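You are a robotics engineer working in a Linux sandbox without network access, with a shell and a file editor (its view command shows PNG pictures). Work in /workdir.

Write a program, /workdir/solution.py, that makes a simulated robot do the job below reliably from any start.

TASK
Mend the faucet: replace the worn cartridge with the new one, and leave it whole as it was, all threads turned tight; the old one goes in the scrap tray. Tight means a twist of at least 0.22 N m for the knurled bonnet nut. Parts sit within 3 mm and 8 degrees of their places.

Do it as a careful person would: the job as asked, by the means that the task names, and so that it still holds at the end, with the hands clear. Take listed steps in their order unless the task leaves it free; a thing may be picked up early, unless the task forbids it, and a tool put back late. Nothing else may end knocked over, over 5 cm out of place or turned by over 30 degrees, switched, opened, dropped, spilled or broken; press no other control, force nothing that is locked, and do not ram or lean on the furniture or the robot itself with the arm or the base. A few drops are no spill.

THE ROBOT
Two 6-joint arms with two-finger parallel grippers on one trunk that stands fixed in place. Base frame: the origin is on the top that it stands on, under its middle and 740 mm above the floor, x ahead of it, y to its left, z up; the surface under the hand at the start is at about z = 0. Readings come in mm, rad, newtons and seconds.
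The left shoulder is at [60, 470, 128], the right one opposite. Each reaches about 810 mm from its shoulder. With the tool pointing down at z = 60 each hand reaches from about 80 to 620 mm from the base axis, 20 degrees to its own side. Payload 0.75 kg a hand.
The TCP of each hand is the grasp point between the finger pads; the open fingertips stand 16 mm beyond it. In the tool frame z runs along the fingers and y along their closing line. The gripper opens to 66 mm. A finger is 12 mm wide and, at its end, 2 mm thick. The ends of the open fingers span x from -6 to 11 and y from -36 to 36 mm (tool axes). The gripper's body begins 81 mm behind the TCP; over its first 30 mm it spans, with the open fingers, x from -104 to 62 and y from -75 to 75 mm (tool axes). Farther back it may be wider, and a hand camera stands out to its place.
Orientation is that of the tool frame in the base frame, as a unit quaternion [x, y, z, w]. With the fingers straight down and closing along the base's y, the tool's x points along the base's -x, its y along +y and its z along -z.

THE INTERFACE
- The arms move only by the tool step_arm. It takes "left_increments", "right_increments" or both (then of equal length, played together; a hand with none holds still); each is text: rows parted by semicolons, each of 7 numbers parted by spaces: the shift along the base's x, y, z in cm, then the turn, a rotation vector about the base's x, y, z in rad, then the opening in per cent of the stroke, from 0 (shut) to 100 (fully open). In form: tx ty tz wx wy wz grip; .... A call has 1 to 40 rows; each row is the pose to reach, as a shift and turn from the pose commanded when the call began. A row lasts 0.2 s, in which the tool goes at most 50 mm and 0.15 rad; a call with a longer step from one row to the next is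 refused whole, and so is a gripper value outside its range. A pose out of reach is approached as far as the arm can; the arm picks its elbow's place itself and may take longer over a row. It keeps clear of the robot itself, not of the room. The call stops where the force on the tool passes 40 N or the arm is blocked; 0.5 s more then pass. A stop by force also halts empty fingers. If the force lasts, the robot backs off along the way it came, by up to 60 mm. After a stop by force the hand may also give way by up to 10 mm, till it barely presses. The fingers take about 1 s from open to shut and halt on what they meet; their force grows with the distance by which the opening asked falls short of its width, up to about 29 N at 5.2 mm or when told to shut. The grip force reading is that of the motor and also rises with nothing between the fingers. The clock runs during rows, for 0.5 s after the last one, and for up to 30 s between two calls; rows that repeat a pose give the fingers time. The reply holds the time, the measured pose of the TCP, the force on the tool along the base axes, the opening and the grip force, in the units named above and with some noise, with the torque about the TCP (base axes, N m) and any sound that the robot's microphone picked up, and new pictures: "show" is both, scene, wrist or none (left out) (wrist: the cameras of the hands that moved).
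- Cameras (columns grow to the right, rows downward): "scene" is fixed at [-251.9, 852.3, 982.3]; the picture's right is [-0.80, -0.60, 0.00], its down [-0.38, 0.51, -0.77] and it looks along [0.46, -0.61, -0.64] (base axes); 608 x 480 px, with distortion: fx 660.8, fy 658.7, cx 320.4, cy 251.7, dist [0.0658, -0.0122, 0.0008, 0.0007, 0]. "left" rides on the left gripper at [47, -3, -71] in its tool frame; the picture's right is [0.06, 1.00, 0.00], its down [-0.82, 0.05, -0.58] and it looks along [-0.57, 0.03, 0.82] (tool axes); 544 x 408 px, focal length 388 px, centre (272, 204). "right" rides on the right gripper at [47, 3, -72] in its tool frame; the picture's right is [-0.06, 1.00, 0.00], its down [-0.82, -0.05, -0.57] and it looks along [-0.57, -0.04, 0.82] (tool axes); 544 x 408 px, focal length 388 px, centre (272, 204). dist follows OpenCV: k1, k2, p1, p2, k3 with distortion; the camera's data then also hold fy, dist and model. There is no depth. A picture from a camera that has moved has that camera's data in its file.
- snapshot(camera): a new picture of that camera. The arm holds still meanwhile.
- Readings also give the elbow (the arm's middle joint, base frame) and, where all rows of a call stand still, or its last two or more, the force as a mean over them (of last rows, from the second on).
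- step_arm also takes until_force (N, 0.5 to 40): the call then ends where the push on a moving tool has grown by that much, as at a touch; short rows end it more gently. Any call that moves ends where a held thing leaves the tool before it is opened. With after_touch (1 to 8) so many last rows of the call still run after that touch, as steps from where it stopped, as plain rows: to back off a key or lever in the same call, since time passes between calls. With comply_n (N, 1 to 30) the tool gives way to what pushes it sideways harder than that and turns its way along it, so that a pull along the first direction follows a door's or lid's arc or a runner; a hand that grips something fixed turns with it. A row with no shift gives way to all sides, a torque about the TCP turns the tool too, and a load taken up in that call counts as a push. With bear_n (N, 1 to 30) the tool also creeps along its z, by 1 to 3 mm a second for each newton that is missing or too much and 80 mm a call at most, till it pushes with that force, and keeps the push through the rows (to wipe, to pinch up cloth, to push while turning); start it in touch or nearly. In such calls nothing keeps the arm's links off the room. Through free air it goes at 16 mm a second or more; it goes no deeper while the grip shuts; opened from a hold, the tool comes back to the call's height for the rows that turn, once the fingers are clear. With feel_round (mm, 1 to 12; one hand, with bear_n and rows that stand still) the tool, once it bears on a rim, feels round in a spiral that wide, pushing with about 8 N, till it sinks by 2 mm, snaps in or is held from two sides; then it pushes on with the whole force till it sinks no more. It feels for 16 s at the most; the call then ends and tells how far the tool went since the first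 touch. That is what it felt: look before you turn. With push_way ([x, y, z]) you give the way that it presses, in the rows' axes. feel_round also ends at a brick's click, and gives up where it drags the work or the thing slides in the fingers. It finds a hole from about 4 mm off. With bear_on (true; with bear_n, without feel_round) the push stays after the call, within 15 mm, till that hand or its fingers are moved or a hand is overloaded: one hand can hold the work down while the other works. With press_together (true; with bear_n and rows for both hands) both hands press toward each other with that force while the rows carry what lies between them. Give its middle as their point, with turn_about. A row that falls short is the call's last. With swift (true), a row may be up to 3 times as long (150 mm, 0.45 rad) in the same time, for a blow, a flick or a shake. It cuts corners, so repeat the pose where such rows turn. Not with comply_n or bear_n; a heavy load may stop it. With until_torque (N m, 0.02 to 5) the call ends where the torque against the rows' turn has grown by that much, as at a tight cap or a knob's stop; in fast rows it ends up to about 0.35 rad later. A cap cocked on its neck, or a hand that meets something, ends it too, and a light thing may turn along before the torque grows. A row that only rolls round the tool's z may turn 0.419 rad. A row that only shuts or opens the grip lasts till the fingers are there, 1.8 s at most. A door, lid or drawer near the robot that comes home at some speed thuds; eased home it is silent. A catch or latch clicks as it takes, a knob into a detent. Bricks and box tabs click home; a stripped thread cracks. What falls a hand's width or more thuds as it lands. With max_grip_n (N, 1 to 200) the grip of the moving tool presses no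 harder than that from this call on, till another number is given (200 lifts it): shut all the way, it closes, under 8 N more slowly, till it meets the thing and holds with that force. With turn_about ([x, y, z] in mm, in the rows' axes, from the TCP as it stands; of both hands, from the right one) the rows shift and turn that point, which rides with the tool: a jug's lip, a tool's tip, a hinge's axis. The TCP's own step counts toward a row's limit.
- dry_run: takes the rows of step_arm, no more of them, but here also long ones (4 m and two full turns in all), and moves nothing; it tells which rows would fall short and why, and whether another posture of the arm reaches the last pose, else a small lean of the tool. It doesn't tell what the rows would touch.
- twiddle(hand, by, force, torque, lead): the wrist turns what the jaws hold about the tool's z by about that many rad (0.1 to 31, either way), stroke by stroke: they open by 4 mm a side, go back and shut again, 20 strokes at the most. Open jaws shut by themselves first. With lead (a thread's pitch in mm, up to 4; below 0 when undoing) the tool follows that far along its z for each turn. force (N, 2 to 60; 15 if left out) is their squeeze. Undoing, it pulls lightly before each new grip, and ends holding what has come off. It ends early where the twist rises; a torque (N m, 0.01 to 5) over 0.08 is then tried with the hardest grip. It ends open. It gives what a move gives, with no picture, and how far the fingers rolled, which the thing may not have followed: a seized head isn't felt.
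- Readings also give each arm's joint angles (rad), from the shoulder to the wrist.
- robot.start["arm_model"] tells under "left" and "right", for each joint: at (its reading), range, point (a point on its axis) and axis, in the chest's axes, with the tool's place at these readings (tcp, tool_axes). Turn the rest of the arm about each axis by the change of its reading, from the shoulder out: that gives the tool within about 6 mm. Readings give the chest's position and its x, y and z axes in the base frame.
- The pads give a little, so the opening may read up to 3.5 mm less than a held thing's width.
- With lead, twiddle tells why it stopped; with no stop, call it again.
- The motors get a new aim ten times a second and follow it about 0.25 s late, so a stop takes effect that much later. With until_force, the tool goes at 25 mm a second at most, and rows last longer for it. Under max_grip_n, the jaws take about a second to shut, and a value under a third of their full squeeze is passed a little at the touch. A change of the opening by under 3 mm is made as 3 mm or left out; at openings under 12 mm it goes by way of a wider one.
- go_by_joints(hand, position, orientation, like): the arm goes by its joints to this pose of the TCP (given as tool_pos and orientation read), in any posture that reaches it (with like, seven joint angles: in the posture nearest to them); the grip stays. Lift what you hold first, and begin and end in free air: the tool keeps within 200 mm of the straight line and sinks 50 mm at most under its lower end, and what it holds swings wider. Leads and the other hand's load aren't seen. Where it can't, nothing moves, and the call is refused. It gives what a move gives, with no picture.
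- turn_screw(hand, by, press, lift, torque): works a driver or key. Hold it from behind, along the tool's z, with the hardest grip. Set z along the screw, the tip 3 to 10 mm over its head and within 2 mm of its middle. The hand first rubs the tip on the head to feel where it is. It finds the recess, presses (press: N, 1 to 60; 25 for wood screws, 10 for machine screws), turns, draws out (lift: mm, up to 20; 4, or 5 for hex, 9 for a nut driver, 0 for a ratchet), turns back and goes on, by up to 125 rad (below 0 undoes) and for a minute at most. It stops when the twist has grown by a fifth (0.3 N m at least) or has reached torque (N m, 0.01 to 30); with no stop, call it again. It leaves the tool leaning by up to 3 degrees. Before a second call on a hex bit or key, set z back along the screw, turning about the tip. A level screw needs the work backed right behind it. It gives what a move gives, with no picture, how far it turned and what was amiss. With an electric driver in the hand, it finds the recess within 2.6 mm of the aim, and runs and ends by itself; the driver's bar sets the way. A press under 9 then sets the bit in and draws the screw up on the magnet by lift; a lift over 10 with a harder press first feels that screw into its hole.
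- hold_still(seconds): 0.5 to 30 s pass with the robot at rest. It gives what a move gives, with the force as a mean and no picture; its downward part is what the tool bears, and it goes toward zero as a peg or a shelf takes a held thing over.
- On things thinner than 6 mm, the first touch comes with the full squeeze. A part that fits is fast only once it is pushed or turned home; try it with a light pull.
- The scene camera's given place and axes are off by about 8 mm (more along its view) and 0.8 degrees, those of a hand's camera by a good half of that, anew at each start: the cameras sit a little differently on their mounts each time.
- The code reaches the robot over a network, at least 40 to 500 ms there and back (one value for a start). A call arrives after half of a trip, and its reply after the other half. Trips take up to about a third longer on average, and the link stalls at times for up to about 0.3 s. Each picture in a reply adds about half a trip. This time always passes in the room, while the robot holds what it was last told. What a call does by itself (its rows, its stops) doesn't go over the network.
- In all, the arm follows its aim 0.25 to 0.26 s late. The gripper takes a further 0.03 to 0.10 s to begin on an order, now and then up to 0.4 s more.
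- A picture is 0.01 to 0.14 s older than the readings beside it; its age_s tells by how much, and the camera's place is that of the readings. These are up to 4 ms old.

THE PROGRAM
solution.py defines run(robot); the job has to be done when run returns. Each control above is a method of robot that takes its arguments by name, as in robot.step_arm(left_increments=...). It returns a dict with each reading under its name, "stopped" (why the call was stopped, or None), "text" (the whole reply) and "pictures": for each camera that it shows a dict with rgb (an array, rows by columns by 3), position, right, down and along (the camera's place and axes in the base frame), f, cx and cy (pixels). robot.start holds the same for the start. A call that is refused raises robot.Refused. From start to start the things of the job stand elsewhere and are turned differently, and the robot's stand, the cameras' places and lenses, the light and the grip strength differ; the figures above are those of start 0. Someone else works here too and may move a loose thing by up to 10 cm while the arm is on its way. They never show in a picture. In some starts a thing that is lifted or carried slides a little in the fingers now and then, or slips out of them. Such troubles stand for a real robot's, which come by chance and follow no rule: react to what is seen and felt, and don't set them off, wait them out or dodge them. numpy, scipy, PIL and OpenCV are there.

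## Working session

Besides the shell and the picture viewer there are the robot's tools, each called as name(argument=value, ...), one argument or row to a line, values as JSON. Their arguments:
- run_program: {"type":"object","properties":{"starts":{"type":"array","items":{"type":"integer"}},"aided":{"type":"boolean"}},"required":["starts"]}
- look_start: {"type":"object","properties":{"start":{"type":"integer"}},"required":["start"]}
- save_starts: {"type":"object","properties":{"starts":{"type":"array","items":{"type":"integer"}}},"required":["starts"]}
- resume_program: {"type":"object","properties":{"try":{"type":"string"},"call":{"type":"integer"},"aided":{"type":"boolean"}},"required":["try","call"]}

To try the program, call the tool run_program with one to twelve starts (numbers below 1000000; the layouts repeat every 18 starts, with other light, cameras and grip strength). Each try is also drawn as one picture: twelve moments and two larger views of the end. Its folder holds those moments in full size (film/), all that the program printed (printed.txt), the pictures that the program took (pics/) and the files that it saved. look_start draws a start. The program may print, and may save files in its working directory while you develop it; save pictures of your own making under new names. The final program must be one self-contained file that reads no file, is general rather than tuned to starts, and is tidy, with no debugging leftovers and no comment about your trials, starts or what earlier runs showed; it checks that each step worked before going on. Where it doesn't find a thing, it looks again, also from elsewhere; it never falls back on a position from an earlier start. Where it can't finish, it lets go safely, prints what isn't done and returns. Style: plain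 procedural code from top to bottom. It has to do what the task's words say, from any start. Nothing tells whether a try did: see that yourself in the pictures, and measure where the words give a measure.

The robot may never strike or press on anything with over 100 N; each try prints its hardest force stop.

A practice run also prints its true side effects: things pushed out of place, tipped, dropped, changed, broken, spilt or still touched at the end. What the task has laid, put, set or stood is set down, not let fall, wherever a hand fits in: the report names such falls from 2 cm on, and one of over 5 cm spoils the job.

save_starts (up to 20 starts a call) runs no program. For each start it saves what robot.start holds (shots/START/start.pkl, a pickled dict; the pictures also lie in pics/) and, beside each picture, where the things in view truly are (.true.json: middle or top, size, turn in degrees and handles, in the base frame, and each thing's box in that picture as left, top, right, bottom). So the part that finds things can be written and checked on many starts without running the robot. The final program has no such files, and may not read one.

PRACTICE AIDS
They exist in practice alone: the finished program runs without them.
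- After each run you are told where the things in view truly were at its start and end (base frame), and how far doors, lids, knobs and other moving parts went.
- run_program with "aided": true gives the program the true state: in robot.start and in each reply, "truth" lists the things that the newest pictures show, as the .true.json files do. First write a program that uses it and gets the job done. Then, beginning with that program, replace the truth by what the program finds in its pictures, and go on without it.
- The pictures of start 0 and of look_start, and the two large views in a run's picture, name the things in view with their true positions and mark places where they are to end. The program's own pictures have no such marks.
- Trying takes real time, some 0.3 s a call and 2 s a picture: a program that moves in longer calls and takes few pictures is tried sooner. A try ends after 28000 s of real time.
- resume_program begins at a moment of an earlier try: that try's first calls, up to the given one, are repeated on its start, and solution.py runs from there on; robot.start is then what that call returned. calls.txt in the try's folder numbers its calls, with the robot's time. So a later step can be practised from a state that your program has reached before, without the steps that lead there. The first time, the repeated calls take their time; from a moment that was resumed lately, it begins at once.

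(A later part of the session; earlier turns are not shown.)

```bash
cd /workdir; cat src/f_handle.py
```

```text
# ---------------------------------------------------------------- gripping and setting down

def grasp_pose(part, place, yaw, tilt):
    """The tool's pose for holding a part that stands at place; the nut is held on the wrist's axis."""
    middle = PAD * (0, 0, 1) if part is NUT else PAD
    return pointing(carry(place, (0, 0, part["hold"] + tilt / 20)), yaw, tilt) @ pose(-middle)


def approach(hand, part):
    """The hand's yaw and the least tilt with which it can lift a part out of its seat."""
    faucet = state[hand]["faucet"]
    yaws = [bearing(hand, faucet[:2, 3])[0]]
    if part is LEVER:
        yaws = [heading(faucet) + side + swing for swing in (0, 15, -15, 30, -30) for side in (90, -90)]
    lifted = raised(faucet, part["mouth"] + 8)
    choices = [(tilt + rank, yaw, tilt) for rank, yaw in enumerate(yaws) for tilt in range(0, 50, 2)
               if stretch(hand, grasp_pose(part, lifted, yaw, tilt)) <= REACH]
    if not choices:
        raise Trouble(f"the faucet is out of the {hand} hand's reach")
    return min(choices)[1:]


def hang_over(hand, goal, above, point=(0, 0, 0)):
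    """Come to rest straight above a pose."""
    travel(hand, raised(goal, above + 20))
    over = within_reach(hand, raised(goal, above))
    move(hand, over, rest=0)
    settle(hand, over, 1.5, point)


def come_down(hand, goal, within=0.7, point=(0, 0, 0)):
    move(hand, goal, pace=12, rest=0)
    settle(hand, goal, within, point)


def reach_round(hand, part, goal):
    """Lower the open hand round a part, after a last look that it still stands where it was found."""
    hang_over(hand, goal, part["height"] - part["hold"] + 16)
    sought, place = state["stage"], state[hand]["faucet"]
    if part["name"] in state["places"]:
        sought, place = part, state["places"][part["name"]]
    found, agreeing = fit_upright(look(hand), sought, place)
    top = (0, 0, 0.8 * sought["height"])
    if agreeing < 0.45 or np.linalg.norm((carry(found, top) - carry(place, top))[:2]) > 5:
        raise Setback(f"the {sought['name']} has been moved")
    come_down(hand, goal)


def shut_on(hand, part):
    """Shut the fingers on a part; where they meet something wider below it, again a little higher."""
    set_grip(hand, 0)
    if read(hand, "grip_width") > part["width"] + 3:
        higher = raised(tool_now(hand), 3)
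        set_grip(hand, FULL_OPENING)
        lift(hand, 15)
        come_down(hand, higher)
        set_grip(hand, 0)
    if abs(read(hand, "grip_width") - part["width"]) > 3:
        raise Setback(f"the {hand} hand did not get hold of the {part['name']}")


def note_grip(hand, part, place, tilt):
    """Note how a part taken at place lies in the hand; the fingers set it straight between them."""
    grip = inverse(tool_now(hand)) @ place
    middle = carry(grip, (0, 0, part["hold"]))
    askew = np.degrees(np.arctan2(grip[1, 2], -grip[2, 2]))
    grip = pose(middle * (1, 0, 1), (-askew, 0, 0)) @ pose(-middle) @ grip
    state[hand].update(holding=part, shape=part["shape"], width=part["width"], grip=grip, tilt=tilt, strain=np.zeros(6))


def grasp(hand, part, place, yaw, tilt):
    reach_round(hand, part, grasp_pose(part, place, yaw, tilt))
    shut_on(hand, part)
    note_grip(hand, part, place, tilt)


def lift(hand, rise, pace=15):
    move(hand, within_reach(hand, raised(tool_now(hand), rise)), pace)


def ease(hand):
    """Take back what the arm was told to go and could not, till it only just presses or pulls."""
    strain, state[hand]["strain"] = state[hand]["strain"], np.zeros(6)
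    for _ in range(4):
        if -np.sign(strain[2]) * push_force(hand) > 8:
            glide(hand, -strain / 4, rest=1)


def open_hand(hand):
    ease(hand)
    state[hand]["holding"] = None
    set_grip(hand, FULL_OPENING)


def check_grip(hand):
    """Measure how the held part lies in the fingers."""
    arm, view = state[hand], look(hand)
    check_hold(hand)
    part, tool = arm["holding"], tool_of(view)
    pivot = tool @ pose(PAD, (0, arm["tilt"], 0))
    best, most = None, 0
    for slide, swing in sorted(product(range(-12, 13, 3), range(-18, 19, 6)), key=lambda s: np.hypot(s[0], s[1] / 2)):
        for twist in (0, -9, 9) if len(part["yaws"]) > 1 else (0,):
            guess = pivot @ pose((0, 0, slide), (0, swing, twist)) @ inverse(pivot) @ tool @ arm["grip"]
            found, agreeing = fit_part(view, arm["shape"], guess, pivot, (3, 0.7, 3, 1.5, 3, 8), (14, 8, 4, 3, 3))
            slid = inverse(pivot) @ found @ inverse(tool @ arm["grip"]) @ pivot
            agreeing -= 0.007 * np.hypot(np.linalg.norm(slid[:3, 3]), np.linalg.norm(turn_of(slid)) / 1.5)
            if agreeing > most:
                best, most = found, agreeing
        if most > 0.74:
            break
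    if most > 0.53:
        arm["grip"] = inverse(tool) @ best
    return most


def beyond(vector, length):
    """The part of a vector that exceeds a length."""
    return vector * (1 - length / max(np.linalg.norm(vector), length))


def creep(hand, stride, line=None):
    """A short step up or down: with the held part kept on the plumb line through a pose or,
    where the hand is guided by what it touches, giving way sideways and to the part's tilt."""
    tool, force = tool_now(hand), read(hand, "wrist_force")[:2]
    if line is None:
        cocking = read(hand, "wrist_torque")[:2] * (state[hand]["holding"] is not None)
        row = np.r_[0.25 * beyond(force, 5), stride, 2 * beyond(cocking, 0.15), 0]
    else:
        aside = 0.6 * beyond((line - held_pose(hand))[:2, 3], 0.6) + 0.4 * beyond(force, 12)
        row = np.r_[aside, stride, 0.4 * beyond(turn_of(line @ inverse(held_pose(hand))), 0.7)]
    stopped = glide(hand, row, rest=2)["stopped"]
    state[hand]["strain"] = np.zeros(6) if stopped else state[hand]["strain"] + row + np.r_[gap_to(hand, tool)]
    check_hold(hand)
    if stopped:
        raise Setback(f"the {hand} hand was stopped ({stopped})")


def hover(hand, place, gap, above, within):
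    """Bring the held part to gap above a pose; returns the push that is read in free air."""
    grip = state[hand]["grip"]
    goal = raised(place, gap) @ inverse(grip)
    hang_over(hand, goal, above, grip[:3, 3])
    come_down(hand, goal, within, grip[:3, 3])
    state[hand]["strain"] = np.zeros(6)
    return np.clip(push_force(hand), 1, 8)


def set_down(hand, place):
    """Lower the held part till it stands at place, and let go of it."""
    part = state[hand]["holding"]
    travel(hand, raised(place, 60) @ inverse(state[hand]["grip"]))
    check_grip(hand)
    free = hover(hand, place, 9, 12, 2.5)
    for _ in range(14):
        creep(hand, -2.5, place)
        if push_force(hand) > free + 5.5 or underside(hand) < place[2, 3] - 5:
            break
    if underside(hand) > place[2, 3] + 5:
        check_grip(hand)
    if underside(hand) > place[2, 3] + 8:
        state[hand].pop("bench", None)
        raise Setback(f"something is in the way of the {part['name']}")
    state["places"][part["name"]] = standing(*held_pose(hand)[:2, 3], place[2, 3], heading(held_pose(hand)))
    open_hand(hand)
    move(hand, tool_now(hand) @ pose((0, 0, -25)), pace=10, rest=0)
    lift(hand, part["height"] - part["hold"] + 20)


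def grip_yaw(hand, part, place, yaw):
    """The hand's yaw on a part at place that will be this yaw on the faucet; a round part
    is taken from another side where the fingers would not keep clear of its neighbours."""
    faucet, outward = state[hand]["faucet"], bearing(hand, place[:2, 3])[0]
    matching = yaw + heading(place) - heading(faucet)
    if len(part["yaws"]) > 1:
        return matching
    slab = np.vstack([np.linspace(a, b, 8) for a, b in zip(SLAB, np.roll(SLAB, -1, 0))])
    others = np.vstack([taken(part), carry(faucet, np.c_[0.8 * slab, np.zeros(len(slab))])[:, :2]])
    yaws = [outward + swing for swing in (0, 30, -30, 60, -60, 90)]
    if abs(wrap(matching - outward)) < 45:
        yaws.insert(0, matching)
    ends = [carry(standing(*place[:2, 3], 0, each), [(0, -42, 0), (0, 42, 0)])[:, None, :2] for each in yaws]
    return yaws[np.argmax([min(np.linalg.norm(end - others, axis=2).min(), 38) for end in ends])]


def pick_up(hand, part, yaw, tilt):
    """Take a part from the bench so that it will suit the faucet when the hand is at yaw."""
    place = state["places"][part["name"]]
    for _ in range(4):
        if part is NEW:
            place = find_key(hand, place)
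        found = locate(hand, part, place, grip_yaw(hand, part, place, yaw), tilt)
        if part is NEW:
            found = found @ pose(turn=(0, 0, 90 * round(wrap(heading(place) - heading(found)) / 90)))
        still = np.linalg.norm((found - place)[:2, 3]) < 15 and abs(wrap(heading(found) - heading(place))) < 15
        place = state["places"][part["name"]] = found
        if still:
            break
    turned = grip_yaw(hand, part, place, yaw)
    grasp(hand, part, standing(*place[:3, 3], turned - yaw + heading(state[hand]["faucet"])), turned, tilt)
    lift(hand, 30, pace=8)


# ---------------------------------------------------------------- taking parts off the faucet

def faucet_balls(faucet):
    """Balls that cover the faucet's body, its spout and, if it is on, the lever on its way up."""
    balls = [(0, 0, z, 30) for z in (55, 85, 115, 145)] + [(0, y, 80, 24) for y in (-40, -65, -90, -110)]
    balls = np.array(balls + [(0, y, z, 18) for y in (-40, -65, -90) for z in (156, 185) if state["stage"] is WHOLE])
    return np.c_[carry(faucet, balls[:, :3]), balls[:, 3]]


def clearance(balls, others):
    """The least gap between two sets of balls, and between the big ones and the low things on the bench."""
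    gaps = np.linalg.norm(balls[:, None, :3] - others[:, :3], axis=2) - balls[:, None, 3] - others[:, 3]
    return min(gaps.min(), (balls[:, 2] - balls[:, 3])[balls[:, 3] > 20].min() - 30)


def pressing_pose(helper):
    """A pose with the shut fingertips on the slab, clear of the faucet and the working hand."""
    hand, faucet = other(helper), state[helper]["faucet"]
    working = faucet @ inverse(state[hand]["faucet"]) @ tool_now(hand)
    others = np.vstack([faucet_balls(faucet)]
                       + [hand_balls(raised(working, rise), read(hand, "grip_width")) for rise in (0, 45)])
    outward = bearing(helper, faucet[:2, 3])[0]
    choices = []
    for x, y, swing, tilt, spin in product((-60, 60), (-40, -10, 20), range(-75, 76, 15),
                                           (20, 30, 40, 50), range(-135, 136, 45)):
        tool = pointing(carry(faucet, (x, y, SLAB_TOP)), outward + swing, tilt)
        tool = tool @ pose(turn=(0, 0, spin)) @ pose(-TIPS)
        room = min(clearance(hand_balls(tool @ pose((0, 0, -back)), 0), others) for back in (0, 50, 100))
        if room > 5 and stretch(helper, tool) <= REACH:
            choices.append((min(room, 22) - tilt / 5 - abs(swing) / 30 - abs(y + 10) / 30, tool))
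    for _, tool in sorted(choices, key=lambda choice: -choice[0]):
        if route_leeway(helper, [tool @ pose((0, 0, -100)), tool]) > 0.1:
            return tool
    raise Trouble(f"the {helper} hand finds no room to hold the faucet down")


def hold_down(helper):
    """Press the faucet on the bench."""
    tool = pressing_pose(helper)
    set_grip(helper, 0)
    state[helper]["retreat"] = tool @ pose((0, 0, -100))
    move(helper, state[helper]["retreat"])
    come_down(helper, raised(tool, 10), 3)
    for _ in range(25):
        creep(helper, -4 if push_force(helper) < 17 else -2)
        if push_force(helper) > 23 or np.linalg.norm(read(helper, "wrist_force")) > 32:
            return
        if gap_to(helper, tool)[0][2] > 14:
            break
    raise Setback(f"the {helper} hand missed the faucet's slab")


def stand_back(helper):
    """Take a hand that holds the faucet down out of the way."""
    if "retreat" in state[helper]:
        ease(helper)
        move(helper, state[helper]["retreat"], pace=20)
        del state[helper]["retreat"]
        move(helper, parking_pose(helper))
        open_hand(helper)
        state[helper]["parked"] = True


def pull(hand, most):
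    """Pull the held part up out of its seat, till it is out or the pull is this hard."""
    line, mouth = held_pose(hand), state[hand]["holding"]["mouth"]
    for _ in range(30):
        if underside(hand) > mouth + 2:
            state[hand]["strain"] = np.zeros(6)
            return True
        if push_force(hand) < -most or np.linalg.norm(read(hand, "wrist_force")) > 36:
            break
        creep(hand, 3.5 if push_force(hand) > -25 else 2, None if push_force(hand) < -8 else line)
    ease(hand)
    return False


def draw_out(hand):
    """Draw the held part out of its seat; where it sits tight, the other hand holds the faucet down."""
    if not pull(hand, 14):
        hold_down(other(hand))
        if not pull(hand, 34):
            raise Setback(f"the {state[hand]['holding']['name']} does not come off")
    carry_clear(hand)
    stand_back(other(hand))


def note_off(hand):
    """Note that the part in this hand has left its seat."""
    part = state[hand]["holding"]
    state["places"][part["name"]] = held_pose(hand)
    state["stage"] = EMPTY if part in (WORN, NEW) else OPENED


def carry_clear(hand):
    """Lift a part that has come off the faucet till it can pass over it."""
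    part = state[hand]["holding"]
    note_off(hand)
    lift(hand, part["clear"] - lowest(part, held_pose(hand)) + 5, pace=10)


def take_off(hand, part):
    yaw, tilt = approach(hand, part)
    faucet = locate_faucet(hand, yaw, tilt)
    grasp(hand, part, raised(faucet, part["seat"]), yaw, tilt)
    draw_out(hand)


# ---------------------------------------------------------------- putting parts on the faucet

def feel_in(hand, line, depth, force, offsets=((0, 0, 0),), guided=False):
    """Lower the held part till it is at depth or snaps; where it catches, keep it pressed and
    try the offsets in turn."""
    for x, y, twist in offsets:
        idle = 0
        for _ in range(40):
            if state["snapped"] or underside(hand) < depth:
                return True
            pressing = push_force(hand) > force or np.linalg.norm(read(hand, "wrist_force")) > 35
            idle += pressing
            if idle > (3 if len(offsets) > 1 else 1):
                break
            creep(hand, 0 if pressing else -2.5, None if guided else line @ pose((x, y, 0), (0, 0, twist)))
    return False


def ring(radius, angles):
    return [(radius * np.cos(angle), radius * np.sin(angle), 0) for angle in np.radians(angles)]


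def put_on(hand, part):
    """Fetch a part and start it into its seat, afresh a little to one side where it catches;
    returns the seat's pose."""
    yaw, tilt = approach(hand, part)
    faucet = locate_faucet(hand, yaw, tilt)
    seat = raised(faucet, part["seat"])
    if part is LEVER:
        stem, agreeing = fit_upright(state["view"], dict(NEW, shape=stem_shape), raised(faucet, NEW["seat"]))
        if agreeing > 0.6:
            seat = seat @ pose(turn=(0, 0, np.clip(wrap(heading(stem) - heading(seat)), -7, 7)))
    pick_up(hand, part, yaw, tilt)
    offsets = [(0, 0, 0)] + [(0, 0, twist) for twist in (4, -4) if part is LEVER] + ring(1.8, range(100, 460, 60))
    gap, above = part["mouth"] + 4 - part["seat"], max(part["clear"] - part["mouth"] - 18, 10)
    for aim in [(0, 0, 0)] + ring(1.5, (0, 180, 120, 300, 240, 60)):
        travel(hand, raised(faucet, part["clear"] + 8) @ inverse(state[hand]["grip"]))
        check_grip(hand)
        state["snapped"] = False
        free = hover(hand, seat @ pose(aim), gap, above, 0.6)
        if feel_in(hand, seat @ pose(aim), faucet[2, 3] + part["entered"], free + 6, offsets):
            return seat
        if not pull(hand, 14):
            break
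        lift(hand, 15, pace=8)
    raise Setback(f"the {part['name']} does not enter its seat")


def seated(hand, part):
    del state["places"][part["name"]]
    state["stage"] = WHOLE if part is LEVER else OPENED
    open_hand(hand)
```

```bash
cd /workdir; cat src/fa_recover.py src/g_job.py
```

```text
# ---------------------------------------------------------------- picking up a part that has fallen

FINGER = np.array([(x, y, z) for z, back, front, thick in ((16, -3.5, 8, 2), (7, -5, 9.5, 7), (-3, -7, 11, 13),
                                                           (-15, -8.5, 12, 19), (-30, -11, 14, 26))
                   for x in (back, 2, front) for y in (0, thick)])


def hand_cover(tool, opening):
    """Points on the fingers and balls (middle and radius) over the rest of a hand."""
    points = np.vstack([(FINGER + (0, opening / 2, 0)) * (1, side, 1) for side in (1, -1)])
    balls = hand_balls(tool, opening)
    return np.vstack([np.c_[carry(tool, points), np.zeros(len(points))], balls[balls[:, 3] > 20]])


def scene_gap(hand, part, balls):
    """The least gap between these balls and the bench, the faucet, the pole and the other parts."""
    faucet, points = state[hand]["faucet"], balls[:, :3]
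    local = carry(inverse(faucet), points)
    posts = [(faucet[:2, 3], 24, max(part["seat"] - 5, 107)), (faucet[:2, 3], 19, COLLAR_TOP),
             (faucet[:2, 3], 10, 151 * (state["stage"] is not EMPTY)), ((0, 0), POLE, 999), ((0, 0), 60, 60)]
    posts += [(point, 26, each["height"] + 4) for each in PARTS if each is not part and each["name"] in state["places"]
              for point in footprint(each, state["places"][each["name"]])]
    gaps = [points[:, 2], box_gap(local, (*SLAB.min(0), 0), (*SLAB.max(0), SLAB_TOP)),
            box_gap(local, (-17, -118, 0), (17, 0, 97))]
    gaps += [np.maximum(np.linalg.norm(points[:, :2] - middle, axis=1) - radius, points[:, 2] - top)
             for middle, radius, top in posts]
    return (np.min(gaps, axis=0) - balls[:, 3]).min()


def over_clutter(hand, balls):
    """Whether the hand's body comes low over anything but bare wood."""
    points, room = state[hand]["bench"]
    low = balls[(balls[:, 3] > 0) & (balls[:, 2] - balls[:, 3] < 36) & (np.arange(len(balls)) >= len(balls) - 6)]
    return any(room[np.abs(points - ball[:2]).sum(1).argmin()] < 0.6 * ball[3] for ball in low)


def grip_lines(part):
    """Lines along which the fingers can shut on a part: middle, direction and the part's width there."""
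    (radius, _), (_, top) = PROFILES[part["name"]][1:3]
    rings = [(height, 2 * radius) for height in np.linspace(3, min(top - 3, 22), 4)]
    if part in (WORN, NEW):
        rings.append((46, 23))
    lines = [((0, 0, height), (np.cos(angle), np.sin(angle), 0), width)
             for height, width in rings for angle in np.arange(12) * np.pi / 12]
    if part is LEVER:
        lines += [((0, 0, 13), (0, 0, 1), 26), ((0, -40, 21.6), (0, 0, 1), 8.5), ((0, -40, 21), (1, 0, 0), 20)]
    return lines


def grips(part):
    """Ways to hold a part: the tool's pose in the part's frame, and the part's width."""
    for middle, way, width in grip_lines(part):
        third = np.array([1.0, 0, 0]) if way[2] else np.array([0, 0, -1.0])
        line = pose(middle)
        line[:3, :3] = np.column_stack([np.cross(way, third), way, third])
        for flip, angle in product((0, 180), range(0, 360, 5)):
            yield line @ pose(turn=(0, angle, 0)) @ pose(turn=(0, 0, flip)) @ pose(-PAD), width


def opening_for(width):
    return min(width + 24, FULL_OPENING)


@cache
def releases(name):
    """For upright, on its side and upside down: the directions in a part's frame that may point up when
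    it is let go, for it to fall into that posture, and a cost that grows with the lean."""
    most = 16 if name in (WORN["name"], NEW["name"]) else 40
    around = range(0, 360, 10)
    sides = (-20, -10, 0, 10, 160, 170, 180, 190, 200) if name == LEVER["name"] else around
    postures = []
    for cost, rest, leans, ways in ((0, 0, range(0, most + 1, 4), around), (100, 90, (0, 5, 10), sides),
                                    (200, 180, (0, 8, 16), around)):
        lean, way = np.array(list(product(leans, ways))).T
        polar, way = np.radians([rest - lean, way])
        ups = np.c_[np.sin(polar) * np.cos(way), np.sin(polar) * np.sin(way), np.cos(polar)]
        postures.append((ups, cost + (lean / most) ** 2 * 20))
    return postures


def landings(part, tool, width):
    """The ways to put a part that is held so on a level top, the best first: the cost, which way is
    up in the part's frame, and the height of its origin. The last is with the hand straight down."""
    balls = hand_cover(tool, opening_for(width))
    found = []
    for ups, costs in releases(part["name"]) + [(-tool[None, :3, 2], np.array([300]))]:
        low = (solid(part["name"])[0][::3, 0] @ ups.T).min(0)
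        under = ((balls[:, :3] @ ups.T).T - balls[:, 3] - 4 * (balls[:, 3] > 0)).min(1)
        fall, tilt = np.maximum(low - under, 0), np.degrees(np.arccos(np.clip(-ups @ tool[:3, 2], -1, 1)))
        costs = costs + tilt / 4 + 25 * np.abs(ups @ tool[:3, 1]) + 2 * fall + 400 * ((fall > 8) | (tilt > 60))
        best = costs.argmin()
        found.append((costs[best], ups[best], fall[best] - low[best]))
    return sorted([landing for landing in found[:-1] if landing[0] < 400] + found[-1:], key=lambda landing: landing[0])


def plan_grip(hand, part, place):
    """The best way to take a part that lies at place: the tool's pose in its frame and its width, or None."""
    choices, place = [], raised(place, max(-lowest(part, place), 0))
    for tool, width in grips(part):
        goal = place @ tool
        if goal[2, 2] > -0.5 or abs(goal[2, 1]) > 0.55 or stretch(hand, goal @ pose((0, 0, -50))) > REACH:
            continue
        sweep = [(width + 8, 0)] + [(opening_for(width), back) for back in (0, 15, 30)]
        covers = [hand_cover(tool @ pose((0, 0, -back)), opening) for opening, back in sweep]
        own = np.vstack(covers)
        balls = np.c_[carry(place, own[:, :3]), own[:, 3]]
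        shut = hand_cover(goal, width)
        to_scene = scene_gap(hand, part, np.vstack([balls, shut]))
        room = min(part_gap(part, own[own[:, 3] == 0, :3]).min(), to_scene + 1.5, 4)
        if room < 1.2 or over_clutter(hand, shut):
            continue
        ahead = (balls[:, 0] + balls[:, 3] - 0.45 * balls[:, 2]).max() - max(place[0, 3] + 30, 385)
        cost = landings(part, tool, width)[0][0] + slant(goal) / 4 + 25 * abs(goal[2, 1]) - 5 * room + 2 * max(ahead, 0)
        cost += abs(carry(tool, PAD)[2] - part["hold"]) * (place[2, 2] > 0.9)
        cost += 15 * sum(np.linalg.norm(carry(goal, PAD) - missed) < 6 for missed in state[hand]["missed"])
        choices.append((-cost, tool, width))
    for _, tool, width in best_first(choices)[:900]:
        goal = place @ tool
        if route_leeway(hand, [raised(goal, max(TRAVEL_HEIGHT - goal[2, 3], 30)), goal @ pose((0, 0, -50)), goal]) > 0:
            return tool, width
    return None


def take_fallen(hand, part, place, tool, width):
    """Grip a part that lies at place with the tool at this pose in its frame, and lift it."""
    set_grip(hand, opening_for(width))
    hang_over(hand, place @ tool @ pose((0, 0, -45)), 0)
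    pivot = place @ pose(middle_of(part))
    found, agreeing = fit_part(look(hand), solid_shape(part), place, pivot, (3, 3, 3, 1, 1, 1), (16, 8, 4, 3))
    if agreeing < 0.4:
        raise Setback(f"the {part['name']} does not lie where it was seen")
    goal = pose(carry(found, middle_of(part)) - pivot[:3, 3]) @ place @ tool
    come_down(hand, goal, 1.0)
    set_grip(hand, 0)
    if abs(read(hand, "grip_width") - width + 1) > 4.5:
        state[hand]["missed"].append(carry(place @ tool, PAD))
        raise Setback(f"the {hand} hand did not get hold of the {part['name']}")
    grip = pose((inverse(tool_now(hand)) @ goal)[:3, 3] * (1, 0, 1)) @ inverse(tool)
    state[hand].update(holding=part, shape=solid_shape(part), width=width, grip=grip, tilt=0, strain=np.zeros(6))
    take_away(hand)


def take_away(hand):
    """Lift the held part from wherever it rests."""
    ease(hand)
    if np.linalg.norm((held_pose(hand) - state[hand]["faucet"])[:2, 3]) < 45 and underside(hand) > 80:
        draw_out(hand)
    else:
        lift(hand, 30, pace=8)


def bench_spots(hand, part):
    """Points on the bench where a part can be turned over, the roomiest first."""
    points, room = bench_room(hand, part)
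    handy = np.flatnonzero((handiness(hand, points) > 0) & (room > 40) & (points % 20 == 0).all(1))
    return [(*points[index], 0) for index in handy[np.argsort(-room[handy])][:40]]


def slab_spots(hand):
    """Points on the slab, the nearest to the other hand first."""
    spots = carry(state[hand]["faucet"], [(x, y, SLAB_TOP) for x in (-62, 62) for y in (-70, -45, 20)])
    return sorted(spots, key=lambda spot: bearing(other(hand), spot)[1])


def plan_landing(hand, spots):
    """A pose for the held part at one of the spots, as near to upright as the hand can bring it and
    turned so that the hand can lean sideways to take it again."""
    part, tool, width = state[hand]["holding"], inverse(state[hand]["grip"]), state[hand]["width"]
    points, room = bench_room(hand, part)
    choices, ways = [], landings(part, tool, width)
    for (cost, up, height), (rank, spot), yaw in product(ways, enumerate(spots), range(0, 360, 20)):
        rest = pose((0, 0, height), np.degrees(np.arccos(np.clip(up[2], -1, 1))) * unit(np.cross(up, (1e-6, 0, 1))))
        place = standing(*spot, yaw) @ pose(carry(rest, middle_of(part)) * (-1, -1, 0)) @ rest
        balls = hand_cover(place @ tool, FULL_OPENING)
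        body = np.c_[carry(place, solid(part["name"])[0][::10, 0]), np.zeros(len(solid(part["name"])[0][::10]))]
        clear = scene_gap(hand, part, np.vstack([balls, body]) + (0, 0, 14, 0))
        if spot[2] == 0:
            ends = np.vstack([footprint(part, place), carry(place @ tool, [(0, -25, 0), (0, 25, 0)])[:, :2]])
            clear = min([clear] + [room[np.abs(points - end).sum(1).argmin()] - 15 for end in ends])
        if clear < 10 or spot[2] == 0 and over_clutter(hand, balls):
            continue
        outward = standing(0, 0, 0, bearing(hand, spot)[0])[:3, 0]
        lean = place[:3, 0] * (part is LEVER) if cost > 200 else place[:3, 2] * (cost > 100)
        choices.append((-cost - rank / 3 - 30 * abs(lean @ outward) - 10 * abs((place @ tool)[:3, 2] @ outward), place))
    for _, place in best_first(choices):
        goal = place @ tool
        if route_leeway(hand, [raised(goal, TRAVEL_HEIGHT - goal[2, 3]), goal]) > 0.05:
            return place
    raise Trouble(f"there is no room to set the {part['name']} down")


def lay_down(hand, spots):
    part = state[hand]["holding"]
    check_grip(hand)
    place = plan_landing(hand, spots)
    set_down(hand, place)
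    state["astray"][part["name"]] = carry(place, middle_of(part))


def stands_ready(hand, part, place):
    """Whether a part stands upright where the hand can take it in the usual way."""
    return (place[2, 2] > 0.98 and place[2, 3] < 12 and handiness(hand, place[None, :2, 3])[0] > -15
            and np.linalg.norm(taken(part) - place[:2, 3], axis=1).min() > 55)


def recover(hand, part):
    """Find a part that has gone astray and stand it on the bench, by as many quarter turns as that takes.
    Where it lies out of reach, the other hand passes it over by way of the slab."""
    for _ in range(6):
        for each in (hand, other(hand)):
            park(other(each))
            bench_room(each, part)
            place = find_fallen(each, part)
            if place is None:
                continue
            state["places"][part["name"]] = standing(*place[:2, 3], max(place[2, 3], 0), heading(place))
            state["astray"][part["name"]] = carry(place, middle_of(part))
            if each == hand and stands_ready(hand, part, place):
                del state["astray"][part["name"]]
                return
            grip = plan_grip(each, part, place)
            if grip is not None:
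                take_fallen(each, part, place, *grip)
                lay_down(each, bench_spots(each, part) if each == hand else slab_spots(each))
                break
        else:
            raise Trouble(f"the {part['name']} has fallen where no hand gets at it")
    raise Trouble(f"the {part['name']} cannot be stood upright")


# ---------------------------------------------------------------- the nut's thread

STROKE = 290.0          # how far the wrist turns the nut with one grip
TIGHTENING = 0.38       # N m beyond what the wrist reads while the nut runs free


def nut_pose(hand):
    """Where the nut is on its thread."""
    turns = np.clip(THREAD - state["undone"], 0, THREAD) / 360
    return raised(state[hand]["faucet"], NUT["seat"] - THREAD_PITCH * turns)


def turn_nut(hand, sense, **options):
    """One stroke on the nut, anticlockwise for sense 1."""
    place = nut_pose(hand)
    goal = within_reach(hand, grasp_pose(NUT, place, bearing(hand, place[:2, 3])[0] - sense * STROKE / 2, 0))
    if np.linalg.norm(gap_to(hand, goal)[0]) > 12:
        reach_round(hand, NUT, goal)
    else:
        roll(hand, -sense * STROKE / 2 - SIDE[hand] * np.degrees(read_joints(hand)[5]), pace=23)
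        settle(hand, goal, 1.0)
    shut_on(hand, NUT)
    before = read_joints(hand)[5]
    roll(hand, sense * STROKE, sense * THREAD_PITCH * STROKE / 360, **options)
    state["undone"] += sense * abs(np.degrees(read_joints(hand)[5] - before))


def unscrew_nut(hand):
    """Undo the nut till it lifts off."""
    locate_faucet(hand, bearing(hand, state[hand]["faucet"][:2, 3])[0], 0)
    for _ in range(10):
        turn_nut(hand, 1)
        if state["undone"] > THREAD + 40:
            note_grip(hand, NUT, standing(*tool_now(hand)[:2, 3], nut_pose(hand)[2, 3]), 0)
            if pull(hand, 13):
                return carry_clear(hand)
        open_hand(hand)
    raise Trouble("the bonnet nut does not come off")


def start_nut(hand):
    """Set the nut on its thread and give it a first turn under a light push; False if it stays high."""
    seat = put_on(hand, NUT)
    for turn in (0, -35, -35):
        if turn:
            move(hand, held_pose(hand) @ pose(turn=(0, 0, turn)) @ inverse(state[hand]["grip"]))
        feel_in(hand, standing(*seat[:3, 3], heading(held_pose(hand))), seat[2, 3] - 1.5, 9)
    height = underside(hand) - seat[2, 3]
    state["undone"] = THREAD - 70
    seated(hand, NUT)
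    return height < 2.5


def twist(hand):
    return read(hand, "wrist_torque")[2]


def tighten_nut(hand):
    """Run the nut down till it bears, then turn it on by small steps; False if it does not get tight
    at the end of its thread."""
    running = []
    for _ in range(8):
        turn_nut(hand, -1, until_torque=0.15)
        if not state["reading"]["stopped"]:
            running.append(twist(hand))
        else:
            free = np.clip(np.median(running or [0.15]), 0.05, 0.3)
            twists = []
            for _ in range(20):
                glide(hand, np.r_[0, 0, 0, 1.5 * read_tool(hand)[:3, 2]], rest=3)
                twists.append(twist(hand) - free)
                if len(twists) > 1 and min(twists[-2:]) > TIGHTENING:
                    break
            if max(np.minimum(twists[1:], twists[:-1])) > TIGHTENING - 0.1:
                roll(hand, 2)
                open_hand(hand)
                lift(hand, 40)
                return state["undone"] < 240
        open_hand(hand)
    lift(hand, 40)
    return False


# ---------------------------------------------------------------- the job

def prepare():
    """Find the faucet and calibrate both hands on it."""
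    for hand in HANDS:
        park(hand)
    faucet = find_faucet()
    for hand in HANDS:
        state[hand]["faucet"] = calibrate(hand, faucet)
        park(hand)
    state["nearer"] = min(HANDS, key=lambda hand: bearing(hand, state[hand]["faucet"][:2, 3])[1])
    state[state["nearer"]]["bench"] = map_bench(state["nearer"])


def remove(hand, part):
    """Take a part in hand: off the faucet, or from where it has got to."""
    if part["name"] in state["places"]:
        pick_up(hand, part, *approach(hand, part))
    elif part is NUT:
        unscrew_nut(hand)
    else:
        take_off(hand, part)


def put_aside(hand, part):
    if part["name"] not in state["places"]:
        remove(hand, part)
        set_down(hand, free_spot(hand, part))


def scrap(hand, part):
    middle = find_scrap_tray(hand)
    remove(hand, part)
    places = [standing(*middle, TRAY_FLOOR, easy_heading(hand, middle) + swing) for swing in (0, 45, -45, 90, -90)]
    tools = [place @ inverse(state[hand]["grip"]) for place in places]
    rooms = [min(route_leeway(hand, [raised(tool, 150), tool]), 0.3) for tool in tools]
    set_down(hand, places[int(np.argmax(rooms))])
    if np.linalg.norm(find_scrap_tray(hand) - state["places"][part["name"]][:2, 3]) > 50:
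        raise Setback(f"the {part['name']} is not in the scrap tray")


def fit_cartridge(hand, part):
    if state["stage"] is not EMPTY:
        return
    if part["name"] not in state["places"]:
        state["places"][part["name"]] = spot_new_cartridge(hand)
    seat = put_on(hand, part)
    state[hand]["shape"] = shoulder_shape
    feel_in(hand, seat, seat[2, 3] - 5, 30, guided=True)
    check_grip(hand)
    if underside(hand) > seat[2, 3] + 2.5:
        feel_in(hand, seat, seat[2, 3] + 2, 28, [(0, 0, twist) for twist in (4, -4, 8, -8, 12, -12)])
        feel_in(hand, seat, seat[2, 3] - 5, 30, guided=True)
        check_grip(hand)
    if underside(hand) > seat[2, 3] + 2.5 or push_force(hand) < 15:
        raise Setback("the new cartridge does not go home")
    seated(hand, part)
    lift(hand, 45)


def screw_on(hand, part):
    if part["name"] in state["places"] and not start_nut(hand) or not tighten_nut(hand):
        state["undone"] = max(state["undone"], 0)
        put_aside(hand, part)
        raise Setback("the bonnet nut does not run down its thread")


def press_home(hand, part, seat):
    """Press a part that sits loose in its seat down with the fingertips, till it snaps."""
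    yaw, tilt = approach(hand, part)
    top = pointing(carry(seat, (0, 0, part["height"])), yaw, tilt) @ pose(-TIPS)
    set_grip(hand, part["tips"])
    hang_over(hand, top, 15, TIPS)
    come_down(hand, raised(top, 6), 1, TIPS)
    state[hand]["strain"] = np.zeros(6)
    for _ in range(30):
        if state["snapped"] or np.linalg.norm(read(hand, "wrist_force")) > 35 or gap_to(hand, top)[0][2] > 8:
            break
        creep(hand, -2.5)
    ease(hand)
    lift(hand, 40)
    set_grip(hand, FULL_OPENING)


def press_on(hand, part):
    put_aside(hand, part)
    seat = put_on(hand, part)
    feel_in(hand, seat, seat[2, 3] - 3, 22, guided=True)
    if not state["snapped"] and push_force(hand) < 8:
        raise Setback(f"the {part['name']} meets no seat")
    seated(hand, part)
    lift(hand, 45)
    if not state["snapped"]:
        press_home(hand, part, seat)
    if not state["snapped"]:
        raise Setback(f"the {part['name']} does not snap home")


def clear_hands():
    """After a setback, set down what a hand still holds and lift both clear."""
    for hand in HANDS:
        stand_back(hand)
    for hand in HANDS:
        part = state[hand]["holding"]
        if part is not None and part["name"] not in state["places"] and underside(hand) > part["seat"] + 6:
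            note_off(hand)
        if part is not None and part["name"] in state["places"]:
            state["astray"][part["name"]] = held_pose(hand)[:3, 3]
            if not has_lost(hand):
                take_away(hand)
                lay_down(hand, bench_spots(hand, part))
        if not state[hand]["parked"]:
            if read(hand, "grip_width") > 4:
                open_hand(hand)
            state[hand]["holding"] = None
            lift(hand, max(TRAVEL_HEIGHT + 10 - tool_now(hand)[2, 3], 0))
            open_hand(hand)


def let_go(hand):
    """Lower what a hand still holds till it rests on something, and release it."""
    if state[hand]["holding"] is not None:
        with suppress(Setback):
            for _ in range(60):
                if push_force(hand) > 10:
                    break
                creep(hand, -4)
        open_hand(hand)
        lift(hand, 60)


STEPS = [
    ("take off the lever", put_aside, None, LEVER),
    ("take off the dome cap", put_aside, None, CAP),
    ("unscrew the bonnet nut", put_aside, None, NUT),
    ("scrap the worn cartridge", scrap, "right", WORN),
    ("fit the new cartridge", fit_cartridge, "left", NEW),
    ("screw the bonnet nut tight", screw_on, None, NUT),
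    ("press on the dome cap", press_on, None, CAP),
    ("press on the lever", press_on, None, LEVER),
]


def persist(hand, action, *arguments):
    """Do something, and after a setback put things right and do it afresh."""
    for attempt in range(9):
        try:
            if attempt:
                clear_hands()
            for part in PARTS:
                if part["name"] in state["astray"]:
                    recover(hand, part)
            return action(*arguments)
        except Setback as setback:
            print(f"Setback: {setback}.")
    raise Trouble("there were too many setbacks")


def do_step(action, hand, part):
    hand = hand or state["nearer"]
    persist(hand, park, other(hand))
    persist(hand, action, hand, part)


def run(robot):
    set_up(robot)
    state.update(places={}, astray={}, scrap=[], stage=WHOLE, undone=0.0)
    remaining = list(STEPS)
    try:
        persist(None, prepare)
        while remaining:
            do_step(*remaining[0][1:])
            remaining.pop(0)
    except (Trouble, robot.Refused) as trouble:
        print(f"Stopped: {trouble}. Not done: " + ", ".join(words for words, *_ in remaining) + ".")
        with suppress(Trouble, robot.Refused):
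            clear_hands()
    for hand in HANDS:
        with suppress(Trouble, robot.Refused):
            let_go(hand)
            park(hand)
```

```bash
cd /workdir; cat src/e_find.py; cat dev/dbg.py
```

```text
# ---------------------------------------------------------------- finding the other things

def fit_upright(view, part, guess, reaches=(12, 6, 3)):
    return fit_part(view, part["shape"], guess, raised(guess, 0.8 * part["height"]), (4, 4, 2, 0.4, 0.4, 4), reaches)


def taken(part):
    """Points on the bench that the other loose parts cover, give or take 25 mm."""
    points = [footprint(each, state["places"][each["name"]]) for each in PARTS
              if each is not part and each["name"] in state["places"]]
    return np.vstack(points + [(0, 0)])


def footprint(part, place):
    return carry(place, [(0, -length, 0) for length in ((0, 30, 60, 85) if part is LEVER else (0,))])[:, :2]


def recognise(view, part, guess):
    """The pose of an upright part at or near guess, or None."""
    best, share = fit_upright(view, part, guess)
    if share < 0.75:
        for place in ring_places(view, part["rings"], guess[:3, 3]):
            if np.linalg.norm(taken(part) - place[:2], axis=1).min() < 20:
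                continue
            for yaw in part["yaws"]:
                found, agreeing = fit_upright(view, part, standing(*place, heading(guess) + yaw), (8, 4, 3))
                if agreeing > share:
                    best, share = found, agreeing
            if share > 0.75:
                break
    as_expected = np.linalg.norm((best - guess)[:2, 3]) < 6
    if share > (0.5 if as_expected else 0.6) and abs(best[2, 3] - guess[2, 3]) < 8:
        top = carry(best, (0, 0, 0.8 * part["height"]))
        return standing(top[0], top[1], best[2, 3], heading(best))
    return None


def view_pose(hand, target, yaw, tilt, distance, floor):
    """A tool pose for looking at a point from this distance, with the TCP no lower than floor."""
    goal = viewpoint(hand, target, yaw, tilt, distance)
    for _ in range(3):
        goal = within_reach(hand, raised(goal, max(floor - goal[2, 3], 0)))
        goal = pose(target - carry(goal @ state[hand]["mount"], np.array([0, -0.1, 1]) * distance)) @ goal
    return raised(goal, max(floor - goal[2, 3], 0))


def look_at(hand, *wishes):
    travel(hand, view_pose(hand, *wishes))
    state["view"] = look(hand)
    return state["view"]


def locate(hand, part, guess, yaw, tilt=0.0):
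    """Find a part from close by, with the hand turned as it will work; look round if it is not there."""
    around = [(0, 0, 0)] + [carry(standing(0, 0, 0, yaw + turn), (90, 0, 0)) for turn in (180, 90, -90, 0)]
    floor = guess[2, 3] + part["height"] + 30
    for shift, distance in [((0, 0, 0), 150)] + [(shift, 230) for shift in around]:
        top = carry(guess, (0, 0, 0.8 * part["height"]))
        view = look_at(hand, top + shift, yaw, tilt, distance, floor if distance == 150 else max(floor, 185))
        found = recognise(view, part, guess)
        if found is not None and (distance > 150 or np.linalg.norm((found - guess)[:2, 3]) > 20):
            top = carry(found, (0, 0, 0.8 * part["height"]))
            found = recognise(look_at(hand, top, yaw, tilt, 150, floor), part, found)
        if found is not None:
            return found
    if part in PARTS:
        state["astray"][part["name"]] = guess[:3, 3]
    raise Setback(f"the {part['name']} was not found")


def locate_faucet(hand, yaw, tilt):
    before = state[hand]["faucet"]
    found = locate(hand, state["stage"], before, yaw, tilt)
    for each in HANDS:
        state[each]["faucet"] = found @ inverse(before) @ state[each]["faucet"]
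    return found


def survey(hand, x, y, swing=0.0):
    """A wide view of the bench round a point."""
    return look_at(hand, np.array([x, y, 0.0]), bearing(hand, (x, y))[0] + swing, -15, 330, TRAVEL_HEIGHT)


def search_points(hand):
    return [(x, SIDE[hand] * y) for x, y in ((300, 300), (380, 250), (260, 400), (220, 200), (400, 400), (330, 120))]


def spot_new_cartridge(hand):
    """Roughly where the blue cartridge stands."""
    for x, y in search_points(hand):
        view = survey(hand, x, y)
        blues = patches(blueness(view["rgb"]) * open_area(view), 0.3, smallest=300)
        for blue in blues[np.argsort(-blues[:, 2])]:
            guess = standing(*on_level(view, blue[:2], 35)[0, :2], TRAY_FLOOR)
            found = recognise(view, NEW, guess)
            if found is not None:
                return found
    raise Trouble("the new cartridge was not found")


def find_key(hand, place):
    """A cartridge's pose, with the red dot telling the four sides of its stem apart."""
    for swing in (0, 120, -120, 60, -60):
        place = locate(hand, NEW, place, bearing(hand, place[:2, 3])[0] + swing)
        for quarter in (0, 90, 180, 270):
            turned = place @ pose(turn=(0, 0, quarter))
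            in_camera = inverse(camera_of(state["view"])) @ turned
            if find_dots(state["view"], in_camera, cartridge_shape(inverse(in_camera)[:3, 3])[1], 5):
                return turned
    raise Setback("the new cartridge's mark was not found")


def red_area(view):
    """The middle and the sides of the largest red patch in a view, at the height of a tray."""
    red = ((redness(view["rgb"]) > 0.42) & (open_area(view) > 0)).astype(np.uint8)
    red = cv2.morphologyEx(red, cv2.MORPH_OPEN, np.ones((3, 3)))
    count, labels, stats, _ = cv2.connectedComponentsWithStats(cv2.dilate(red, np.ones((15, 15))))
    if count < 2 or stats[1:, cv2.CC_STAT_AREA].max() < 2500:
        return None, None
    pixels = np.argwhere((labels == 1 + stats[1:, cv2.CC_STAT_AREA].argmax()) & (red > 0))[:, ::-1]
    middle, sides, _ = cv2.minAreaRect(on_level(view, pixels, 22)[:, :2].astype(np.float32))
    return np.array(middle), np.sort(sides)


def find_scrap_tray(hand):
    """The middle of the red tray."""
    for point in state["scrap"] + search_points(hand):
        for swing in (0, 0, 40):
            middle, sides = red_area(survey(hand, *point, swing))
            if middle is None:
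                break
            if np.abs(sides - SCRAP_TRAY).max() < 25:
                state["scrap"] = [middle]
                return middle
            point = middle
    raise Trouble("the scrap tray was not found")


def map_bench(hand):
    """Points on the hand's side of the bench, and how far bare wood reaches round each."""
    grid = np.stack(np.meshgrid(np.arange(-80, 500, 5), SIDE[hand] * np.arange(40, 480, 5), [0]), -1)[:, :, 0]
    bare = np.zeros(grid.shape[:2], bool)
    for x, y in ((40, 230), (150, 230), (300, 230)):
        view = survey(hand, x, SIDE[hand] * y)
        pixels = project(view, inverse(camera_of(view)), grid)
        shades = sample(cv2.medianBlur(warmth(view["rgb"]).astype(np.float32), 5), pixels)
        seen = sample(open_area(view), pixels) > 0
        central = np.linalg.norm(grid - (x, SIDE[hand] * y, 0), axis=2) < 100
        wood = state[hand].setdefault("wood", np.median(shades[seen & central]))
        bare |= seen & (np.abs(shades - wood) < 0.22)
    bare = cv2.morphologyEx(bare.astype(np.uint8), cv2.MORPH_CLOSE, np.ones((2, 2)))
    return grid[..., :2].reshape(-1, 2), 5 * cv2.distanceTransform(np.pad(bare, 1), cv2.DIST_L2, 5)[1:-1, 1:-1].ravel()


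def bench_room(hand, part):
    """The mapped points, and how far from each it is to anything but this part."""
    if "bench" not in state[hand]:
        state[hand]["bench"] = map_bench(hand)
    points, room = state[hand]["bench"]
    return points, np.minimum(room, np.linalg.norm(points[:, None] - taken(part), axis=2).min(1) - 25)


def handiness(hand, points):
    """How far points are inside the area where the hand can work freely."""
    faucet = state[hand]["faucet"]
    away = np.linalg.norm(points - shoulder(hand)[:2], axis=1)
    return np.min([away - 170, 500 - away, np.linalg.norm(points, axis=1) - 165, points[:, 0], 400 - points[:, 0],
                   np.linalg.norm(points - faucet[:2, 3], axis=1) - 135,
                   np.linalg.norm(points - carry(faucet, (0, -110, 0))[:2], axis=1) - 105], axis=0)


def easy_heading(hand, point):
    """How the held part is turned at a point when the hand faces away from its shoulder."""
    return bearing(hand, point)[0] + heading(held_pose(hand)) - heading(tool_now(hand))


def free_spot(hand, part):
    """A pose on bare wood with room round it for the part and the open hand."""
    points, room = bench_room(hand, part)
    margin = np.minimum(room - 50, handiness(hand, points))
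    for index in np.argsort(np.abs(points[:, 0] - 160) / 4 - np.minimum(margin, 12)):
        if margin[index] < 0:
            continue
        natural = easy_heading(hand, points[index])
        for swing in (0, 30, -30, 60, -60, 90, -90, 120, -120):
            place = standing(*points[index], 0, natural + swing)
            nearest = [np.linalg.norm(points - point, axis=1).argmin() for point in footprint(part, place)]
            if room[nearest].min() > 28:
                return place
    raise Trouble(f"there is no room to set the {part['name']} down")



# ================= development only
import pickle, time, inspect, traceback
np.set_printoptions(precision=2, suppress=True, linewidth=170)
LOG = []
NCALL = [0]
LAST = ['']
VERBOSE = [False]
TRACE = open('trace.txt', 'a') if __name__ != '__main__' else None
def who(n=4):
    return '<'.join(f.function for f in inspect.stack(0)[2:12] if f.function not in ('wrapper', 'step', 'glide', '<module>', 'run_path', '_run_module_code', '_run_code'))[:n * 12]
def fmt(T): return 'None' if T is None else f"{T[:3,3].round(1)} yaw {heading(T):.1f} lean {np.degrees(T[:2,2]).round(1)}"
def extra():
    known = ('clock', 'left_', 'right_', 'chest', 'left joints', 'right joints', 'pictures')
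    return ' | '.join(l[:150] for l in state['reading']['text'].split('\n') if not l.startswith(known))
def line_of(hand, tag=''):
    T = tool_now(hand); r = state['reading']
    u = f" u={held_pose(hand)[:3,3].round(1)}" if state[hand]['holding'] else ''
    return f"{tag} {hand[0]} t={r['clock']} p={T[:3,3].round(1)} yaw={heading(T):.1f} z={np.degrees(T[:2,2]).round(1)}{u} F={r[hand+'_wrist_force']} T={r[hand+'_wrist_torque']} w={r[hand+'_grip_width']} {extra()}"
def say(hand, tag=''): out(line_of(hand, tag))
def out(text):
    TRACE.write('** ' + str(text) + '\n'); TRACE.flush()
_look = look
def look(hand):
    v = _look(hand)
    LOG.append(dict({k: x for k, x in v.items() if k != 'rgb'}, raw=state['reading']['pictures'][hand]['rgb'], who=who(6), errors=state[hand]['errors'].copy(), mount=state[hand]['mount'].copy(), truth=state['reading'].get('truth'), clock=state['reading']['clock'], call=NCALL[0], grip=state[hand].get('grip'), holding=(state[hand]['holding'] or {}).get('name')))
    TRACE.write(f'   look {len(LOG) - 1} ' + truths('') + '\n')
    return v
_step = step
def step(hand, rows, **o):
    r = _step(hand, rows, **o); NCALL[0] += 1
    TRACE.write(line_of(hand, f'#{NCALL[0]} {who(2)}') + '\n'); TRACE.flush()
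    if extra().strip(' |') and extra()[:50] != LAST[0]: out(f'      #{NCALL[0]} {who(3)} {extra()[:60]}..{extra()[-70:] if len(extra()) > 100 else extra()[60:]}')
    LAST[0] = extra()[:50]
    return r
def truths(*names):
    return '; '.join(f"{t['name']} {t['centre']} yaw {t['yaw']} tilt {t['tilt']} z {t['foot_top_z']}" for t in state['reading'].get('truth', []) if 'centre' in t and 'size' in t and any(n in t['name'] for n in names) and 'leaflet' not in t['name'] and 'white' not in t['name'])
def print(text):
    import builtins
    builtins.print(f'#{NCALL[0]}', text); out(text)
def show_truth(*names): out('    ' + truths(*names))
NAMED = {'lever': LEVER, 'dome cap': CAP, 'bonnet nut': NUT, 'worn cartridge': WORN, 'new cartridge': NEW, 'WHOLE': WHOLE, 'OPENED': OPENED, 'EMPTY': EMPTY}
def name_of(p): return next((k for k, v in NAMED.items() if v is p), None)
def snapshot_state():
    import copy
    st = {k: v for k, v in state.items() if k not in ('robot', 'reading', 'view')}
    for h in HANDS: st[h] = dict(st[h], holding=name_of(st[h]['holding']), shape=None)
    st['stage'] = name_of(st.get('stage'))
    return copy.deepcopy(st)
MARKS = {}
def dump():
    pickle.dump(dict(log=[{k: x for k, x in v.items() if isinstance(k, str)} for v in LOG], state=snapshot_state(), marks=MARKS), open('log.pkl', 'wb'))
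def restore(robot, run, call=None):
    d = pickle.load(open(f'/workdir/runs/{run}/log.pkl', 'rb'))
    old = d['state'] if call is None else d['marks'][call]
    state.clear(); state.update(old); state.update(robot=robot, reading=robot.start, snapped=False)
    state['stage'] = NAMED.get(state.get('stage')); state.setdefault('astray', {})
    for h in HANDS: state[h]['holding'] = NAMED.get(state[h].get('holding')); state[h].setdefault('missed', [])
    for h in HANDS:
        if state[h]['holding']: state[h]['shape'] = state[h]['holding']['shape']; state[h].setdefault('width', state[h]['holding']['width'])
    NCALL[0] = call or 0
def watch(name, describe):
    inner = globals()[name]
    def wrapper(*a, **k):
        n = NCALL[0]
        result = inner(*a, **k)
        text = describe(result, n, *a, **k)
        if text: out(f'  {name} #{NCALL[0]} {text}')
        return result
    globals()[name] = wrapper
FORCES = []
watch('creep', lambda r, n, hand, *a: FORCES.append((NCALL[0], push_force(hand), np.linalg.norm(read(hand, 'wrist_force')[:2]))))
def span(n):
    f = np.array([x[1:] for x in FORCES if x[0] > n] or [(0, 0)])
    return f'{len(f)} steps Fz {f[:,0].min():.0f}..{f[:,0].max():.0f} side {f[:,1].max():.0f}'
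watch('calibrate', lambda r, n, hand, f: f"{hand} {fmt(r)} d={bearing(hand, r[:2,3])[1]:.0f} {state[hand]['errors'].round(1)}")
watch('locate', lambda r, n, hand, part, guess, yaw, tilt=0: f"{name_of(part)} {fmt(r)[:-13]} moved {(r - guess)[:3,3].round(1)} tilt {tilt} looks {sum(v['call'] > n for v in LOG)}")
watch('check_grip', lambda r, n, hand: f"{r:.2f} {fmt(pose(turn=(0, 180 - state[hand]['tilt'], 0)) @ state[hand]['grip'])}")
watch('pull', lambda r, n, *a: f"{r} {span(n)}")
watch('hold_down', lambda r, n, hand: line_of(hand) + span(n))
watch('fit_upright', lambda r, n, v, part, guess, *a: f"{name_of(part)} {r[1]:.2f} moved {(carry(r[0], (0,0,.8*part['height'])) - carry(guess, (0,0,.8*part['height']))).round(1)}" if 'reach_round' in who(3) else '')
watch('feel_in', lambda r, n, hand, *a, **k: f"{r} {span(n)} u={held_pose(hand)[:3,3].round(1)}")
watch('set_down', lambda r, n, hand, place: f"{fmt(place)[:-13]} {span(n)}")
watch('turn_nut', lambda r, n, hand, *a, **k: f"{state['undone']:.0f} T={twist(hand)} F={read(hand, 'wrist_force')}")
watch('find_scrap_tray', lambda r, n, hand: f"{r.round(0)} looks {sum(v['call'] > n for v in LOG)}")
def up_of(T): return f"up {np.degrees(np.arccos(np.clip(T[2,2],-1,1))):.0f}"
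KEYS={'lever':'lever','dome cap':'dome','bonnet nut':'bonnet','worn cartridge':'worn','new cartridge':'new cart'}
watch('exact_place', lambda r, n, views, part, middle: f"{middle.round(0)} score {r[0]:.2f} " + ('' if r[1] is None else f"{carry(r[1], middle_of(part)).round(0)} {up_of(r[1])} low {lowest(part, r[1]):.0f} | ") + truths(KEYS[part['name']]))
watch('plan_grip', lambda r, n, hand, part, place: f"{hand} " + ('None' if r is None else f"at {carry(r[0],(2,0,8)).round(0)} w {r[1]:.0f} tilt {slant(place @ r[0]):.0f} yline {(place @ r[0])[2,1]:.2f} x {(place @ r[0])[2,0]:.2f}"))
watch('plan_landing', lambda r, n, hand, spots: f"{r[:3,3].round(0)} {up_of(r)} tilt {slant(r @ inverse(state[hand]['grip'])):.0f}")
watch('take_fallen', lambda r, n, hand, part, *a: line_of(hand))
_do_step = do_step
def do_step(action, hand, part):
    MARKS[NCALL[0]] = snapshot_state()
    out(f"== call {NCALL[0]} {action.__name__} {part['name']}")
    try: return _do_step(action, hand, part)
    finally: dump()
_run = run
def run(robot):
    try:
        _run(robot)
        print(f"undone {state['undone']:.0f} snapped {state['snapped']}")
    finally: dump()
def go_on(robot, run, call, first):
    restore(robot, run, call)
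    try:
        for _, *a in STEPS[first:]: do_step(*a)
        for hand in HANDS: park(hand)
    finally: dump()
```

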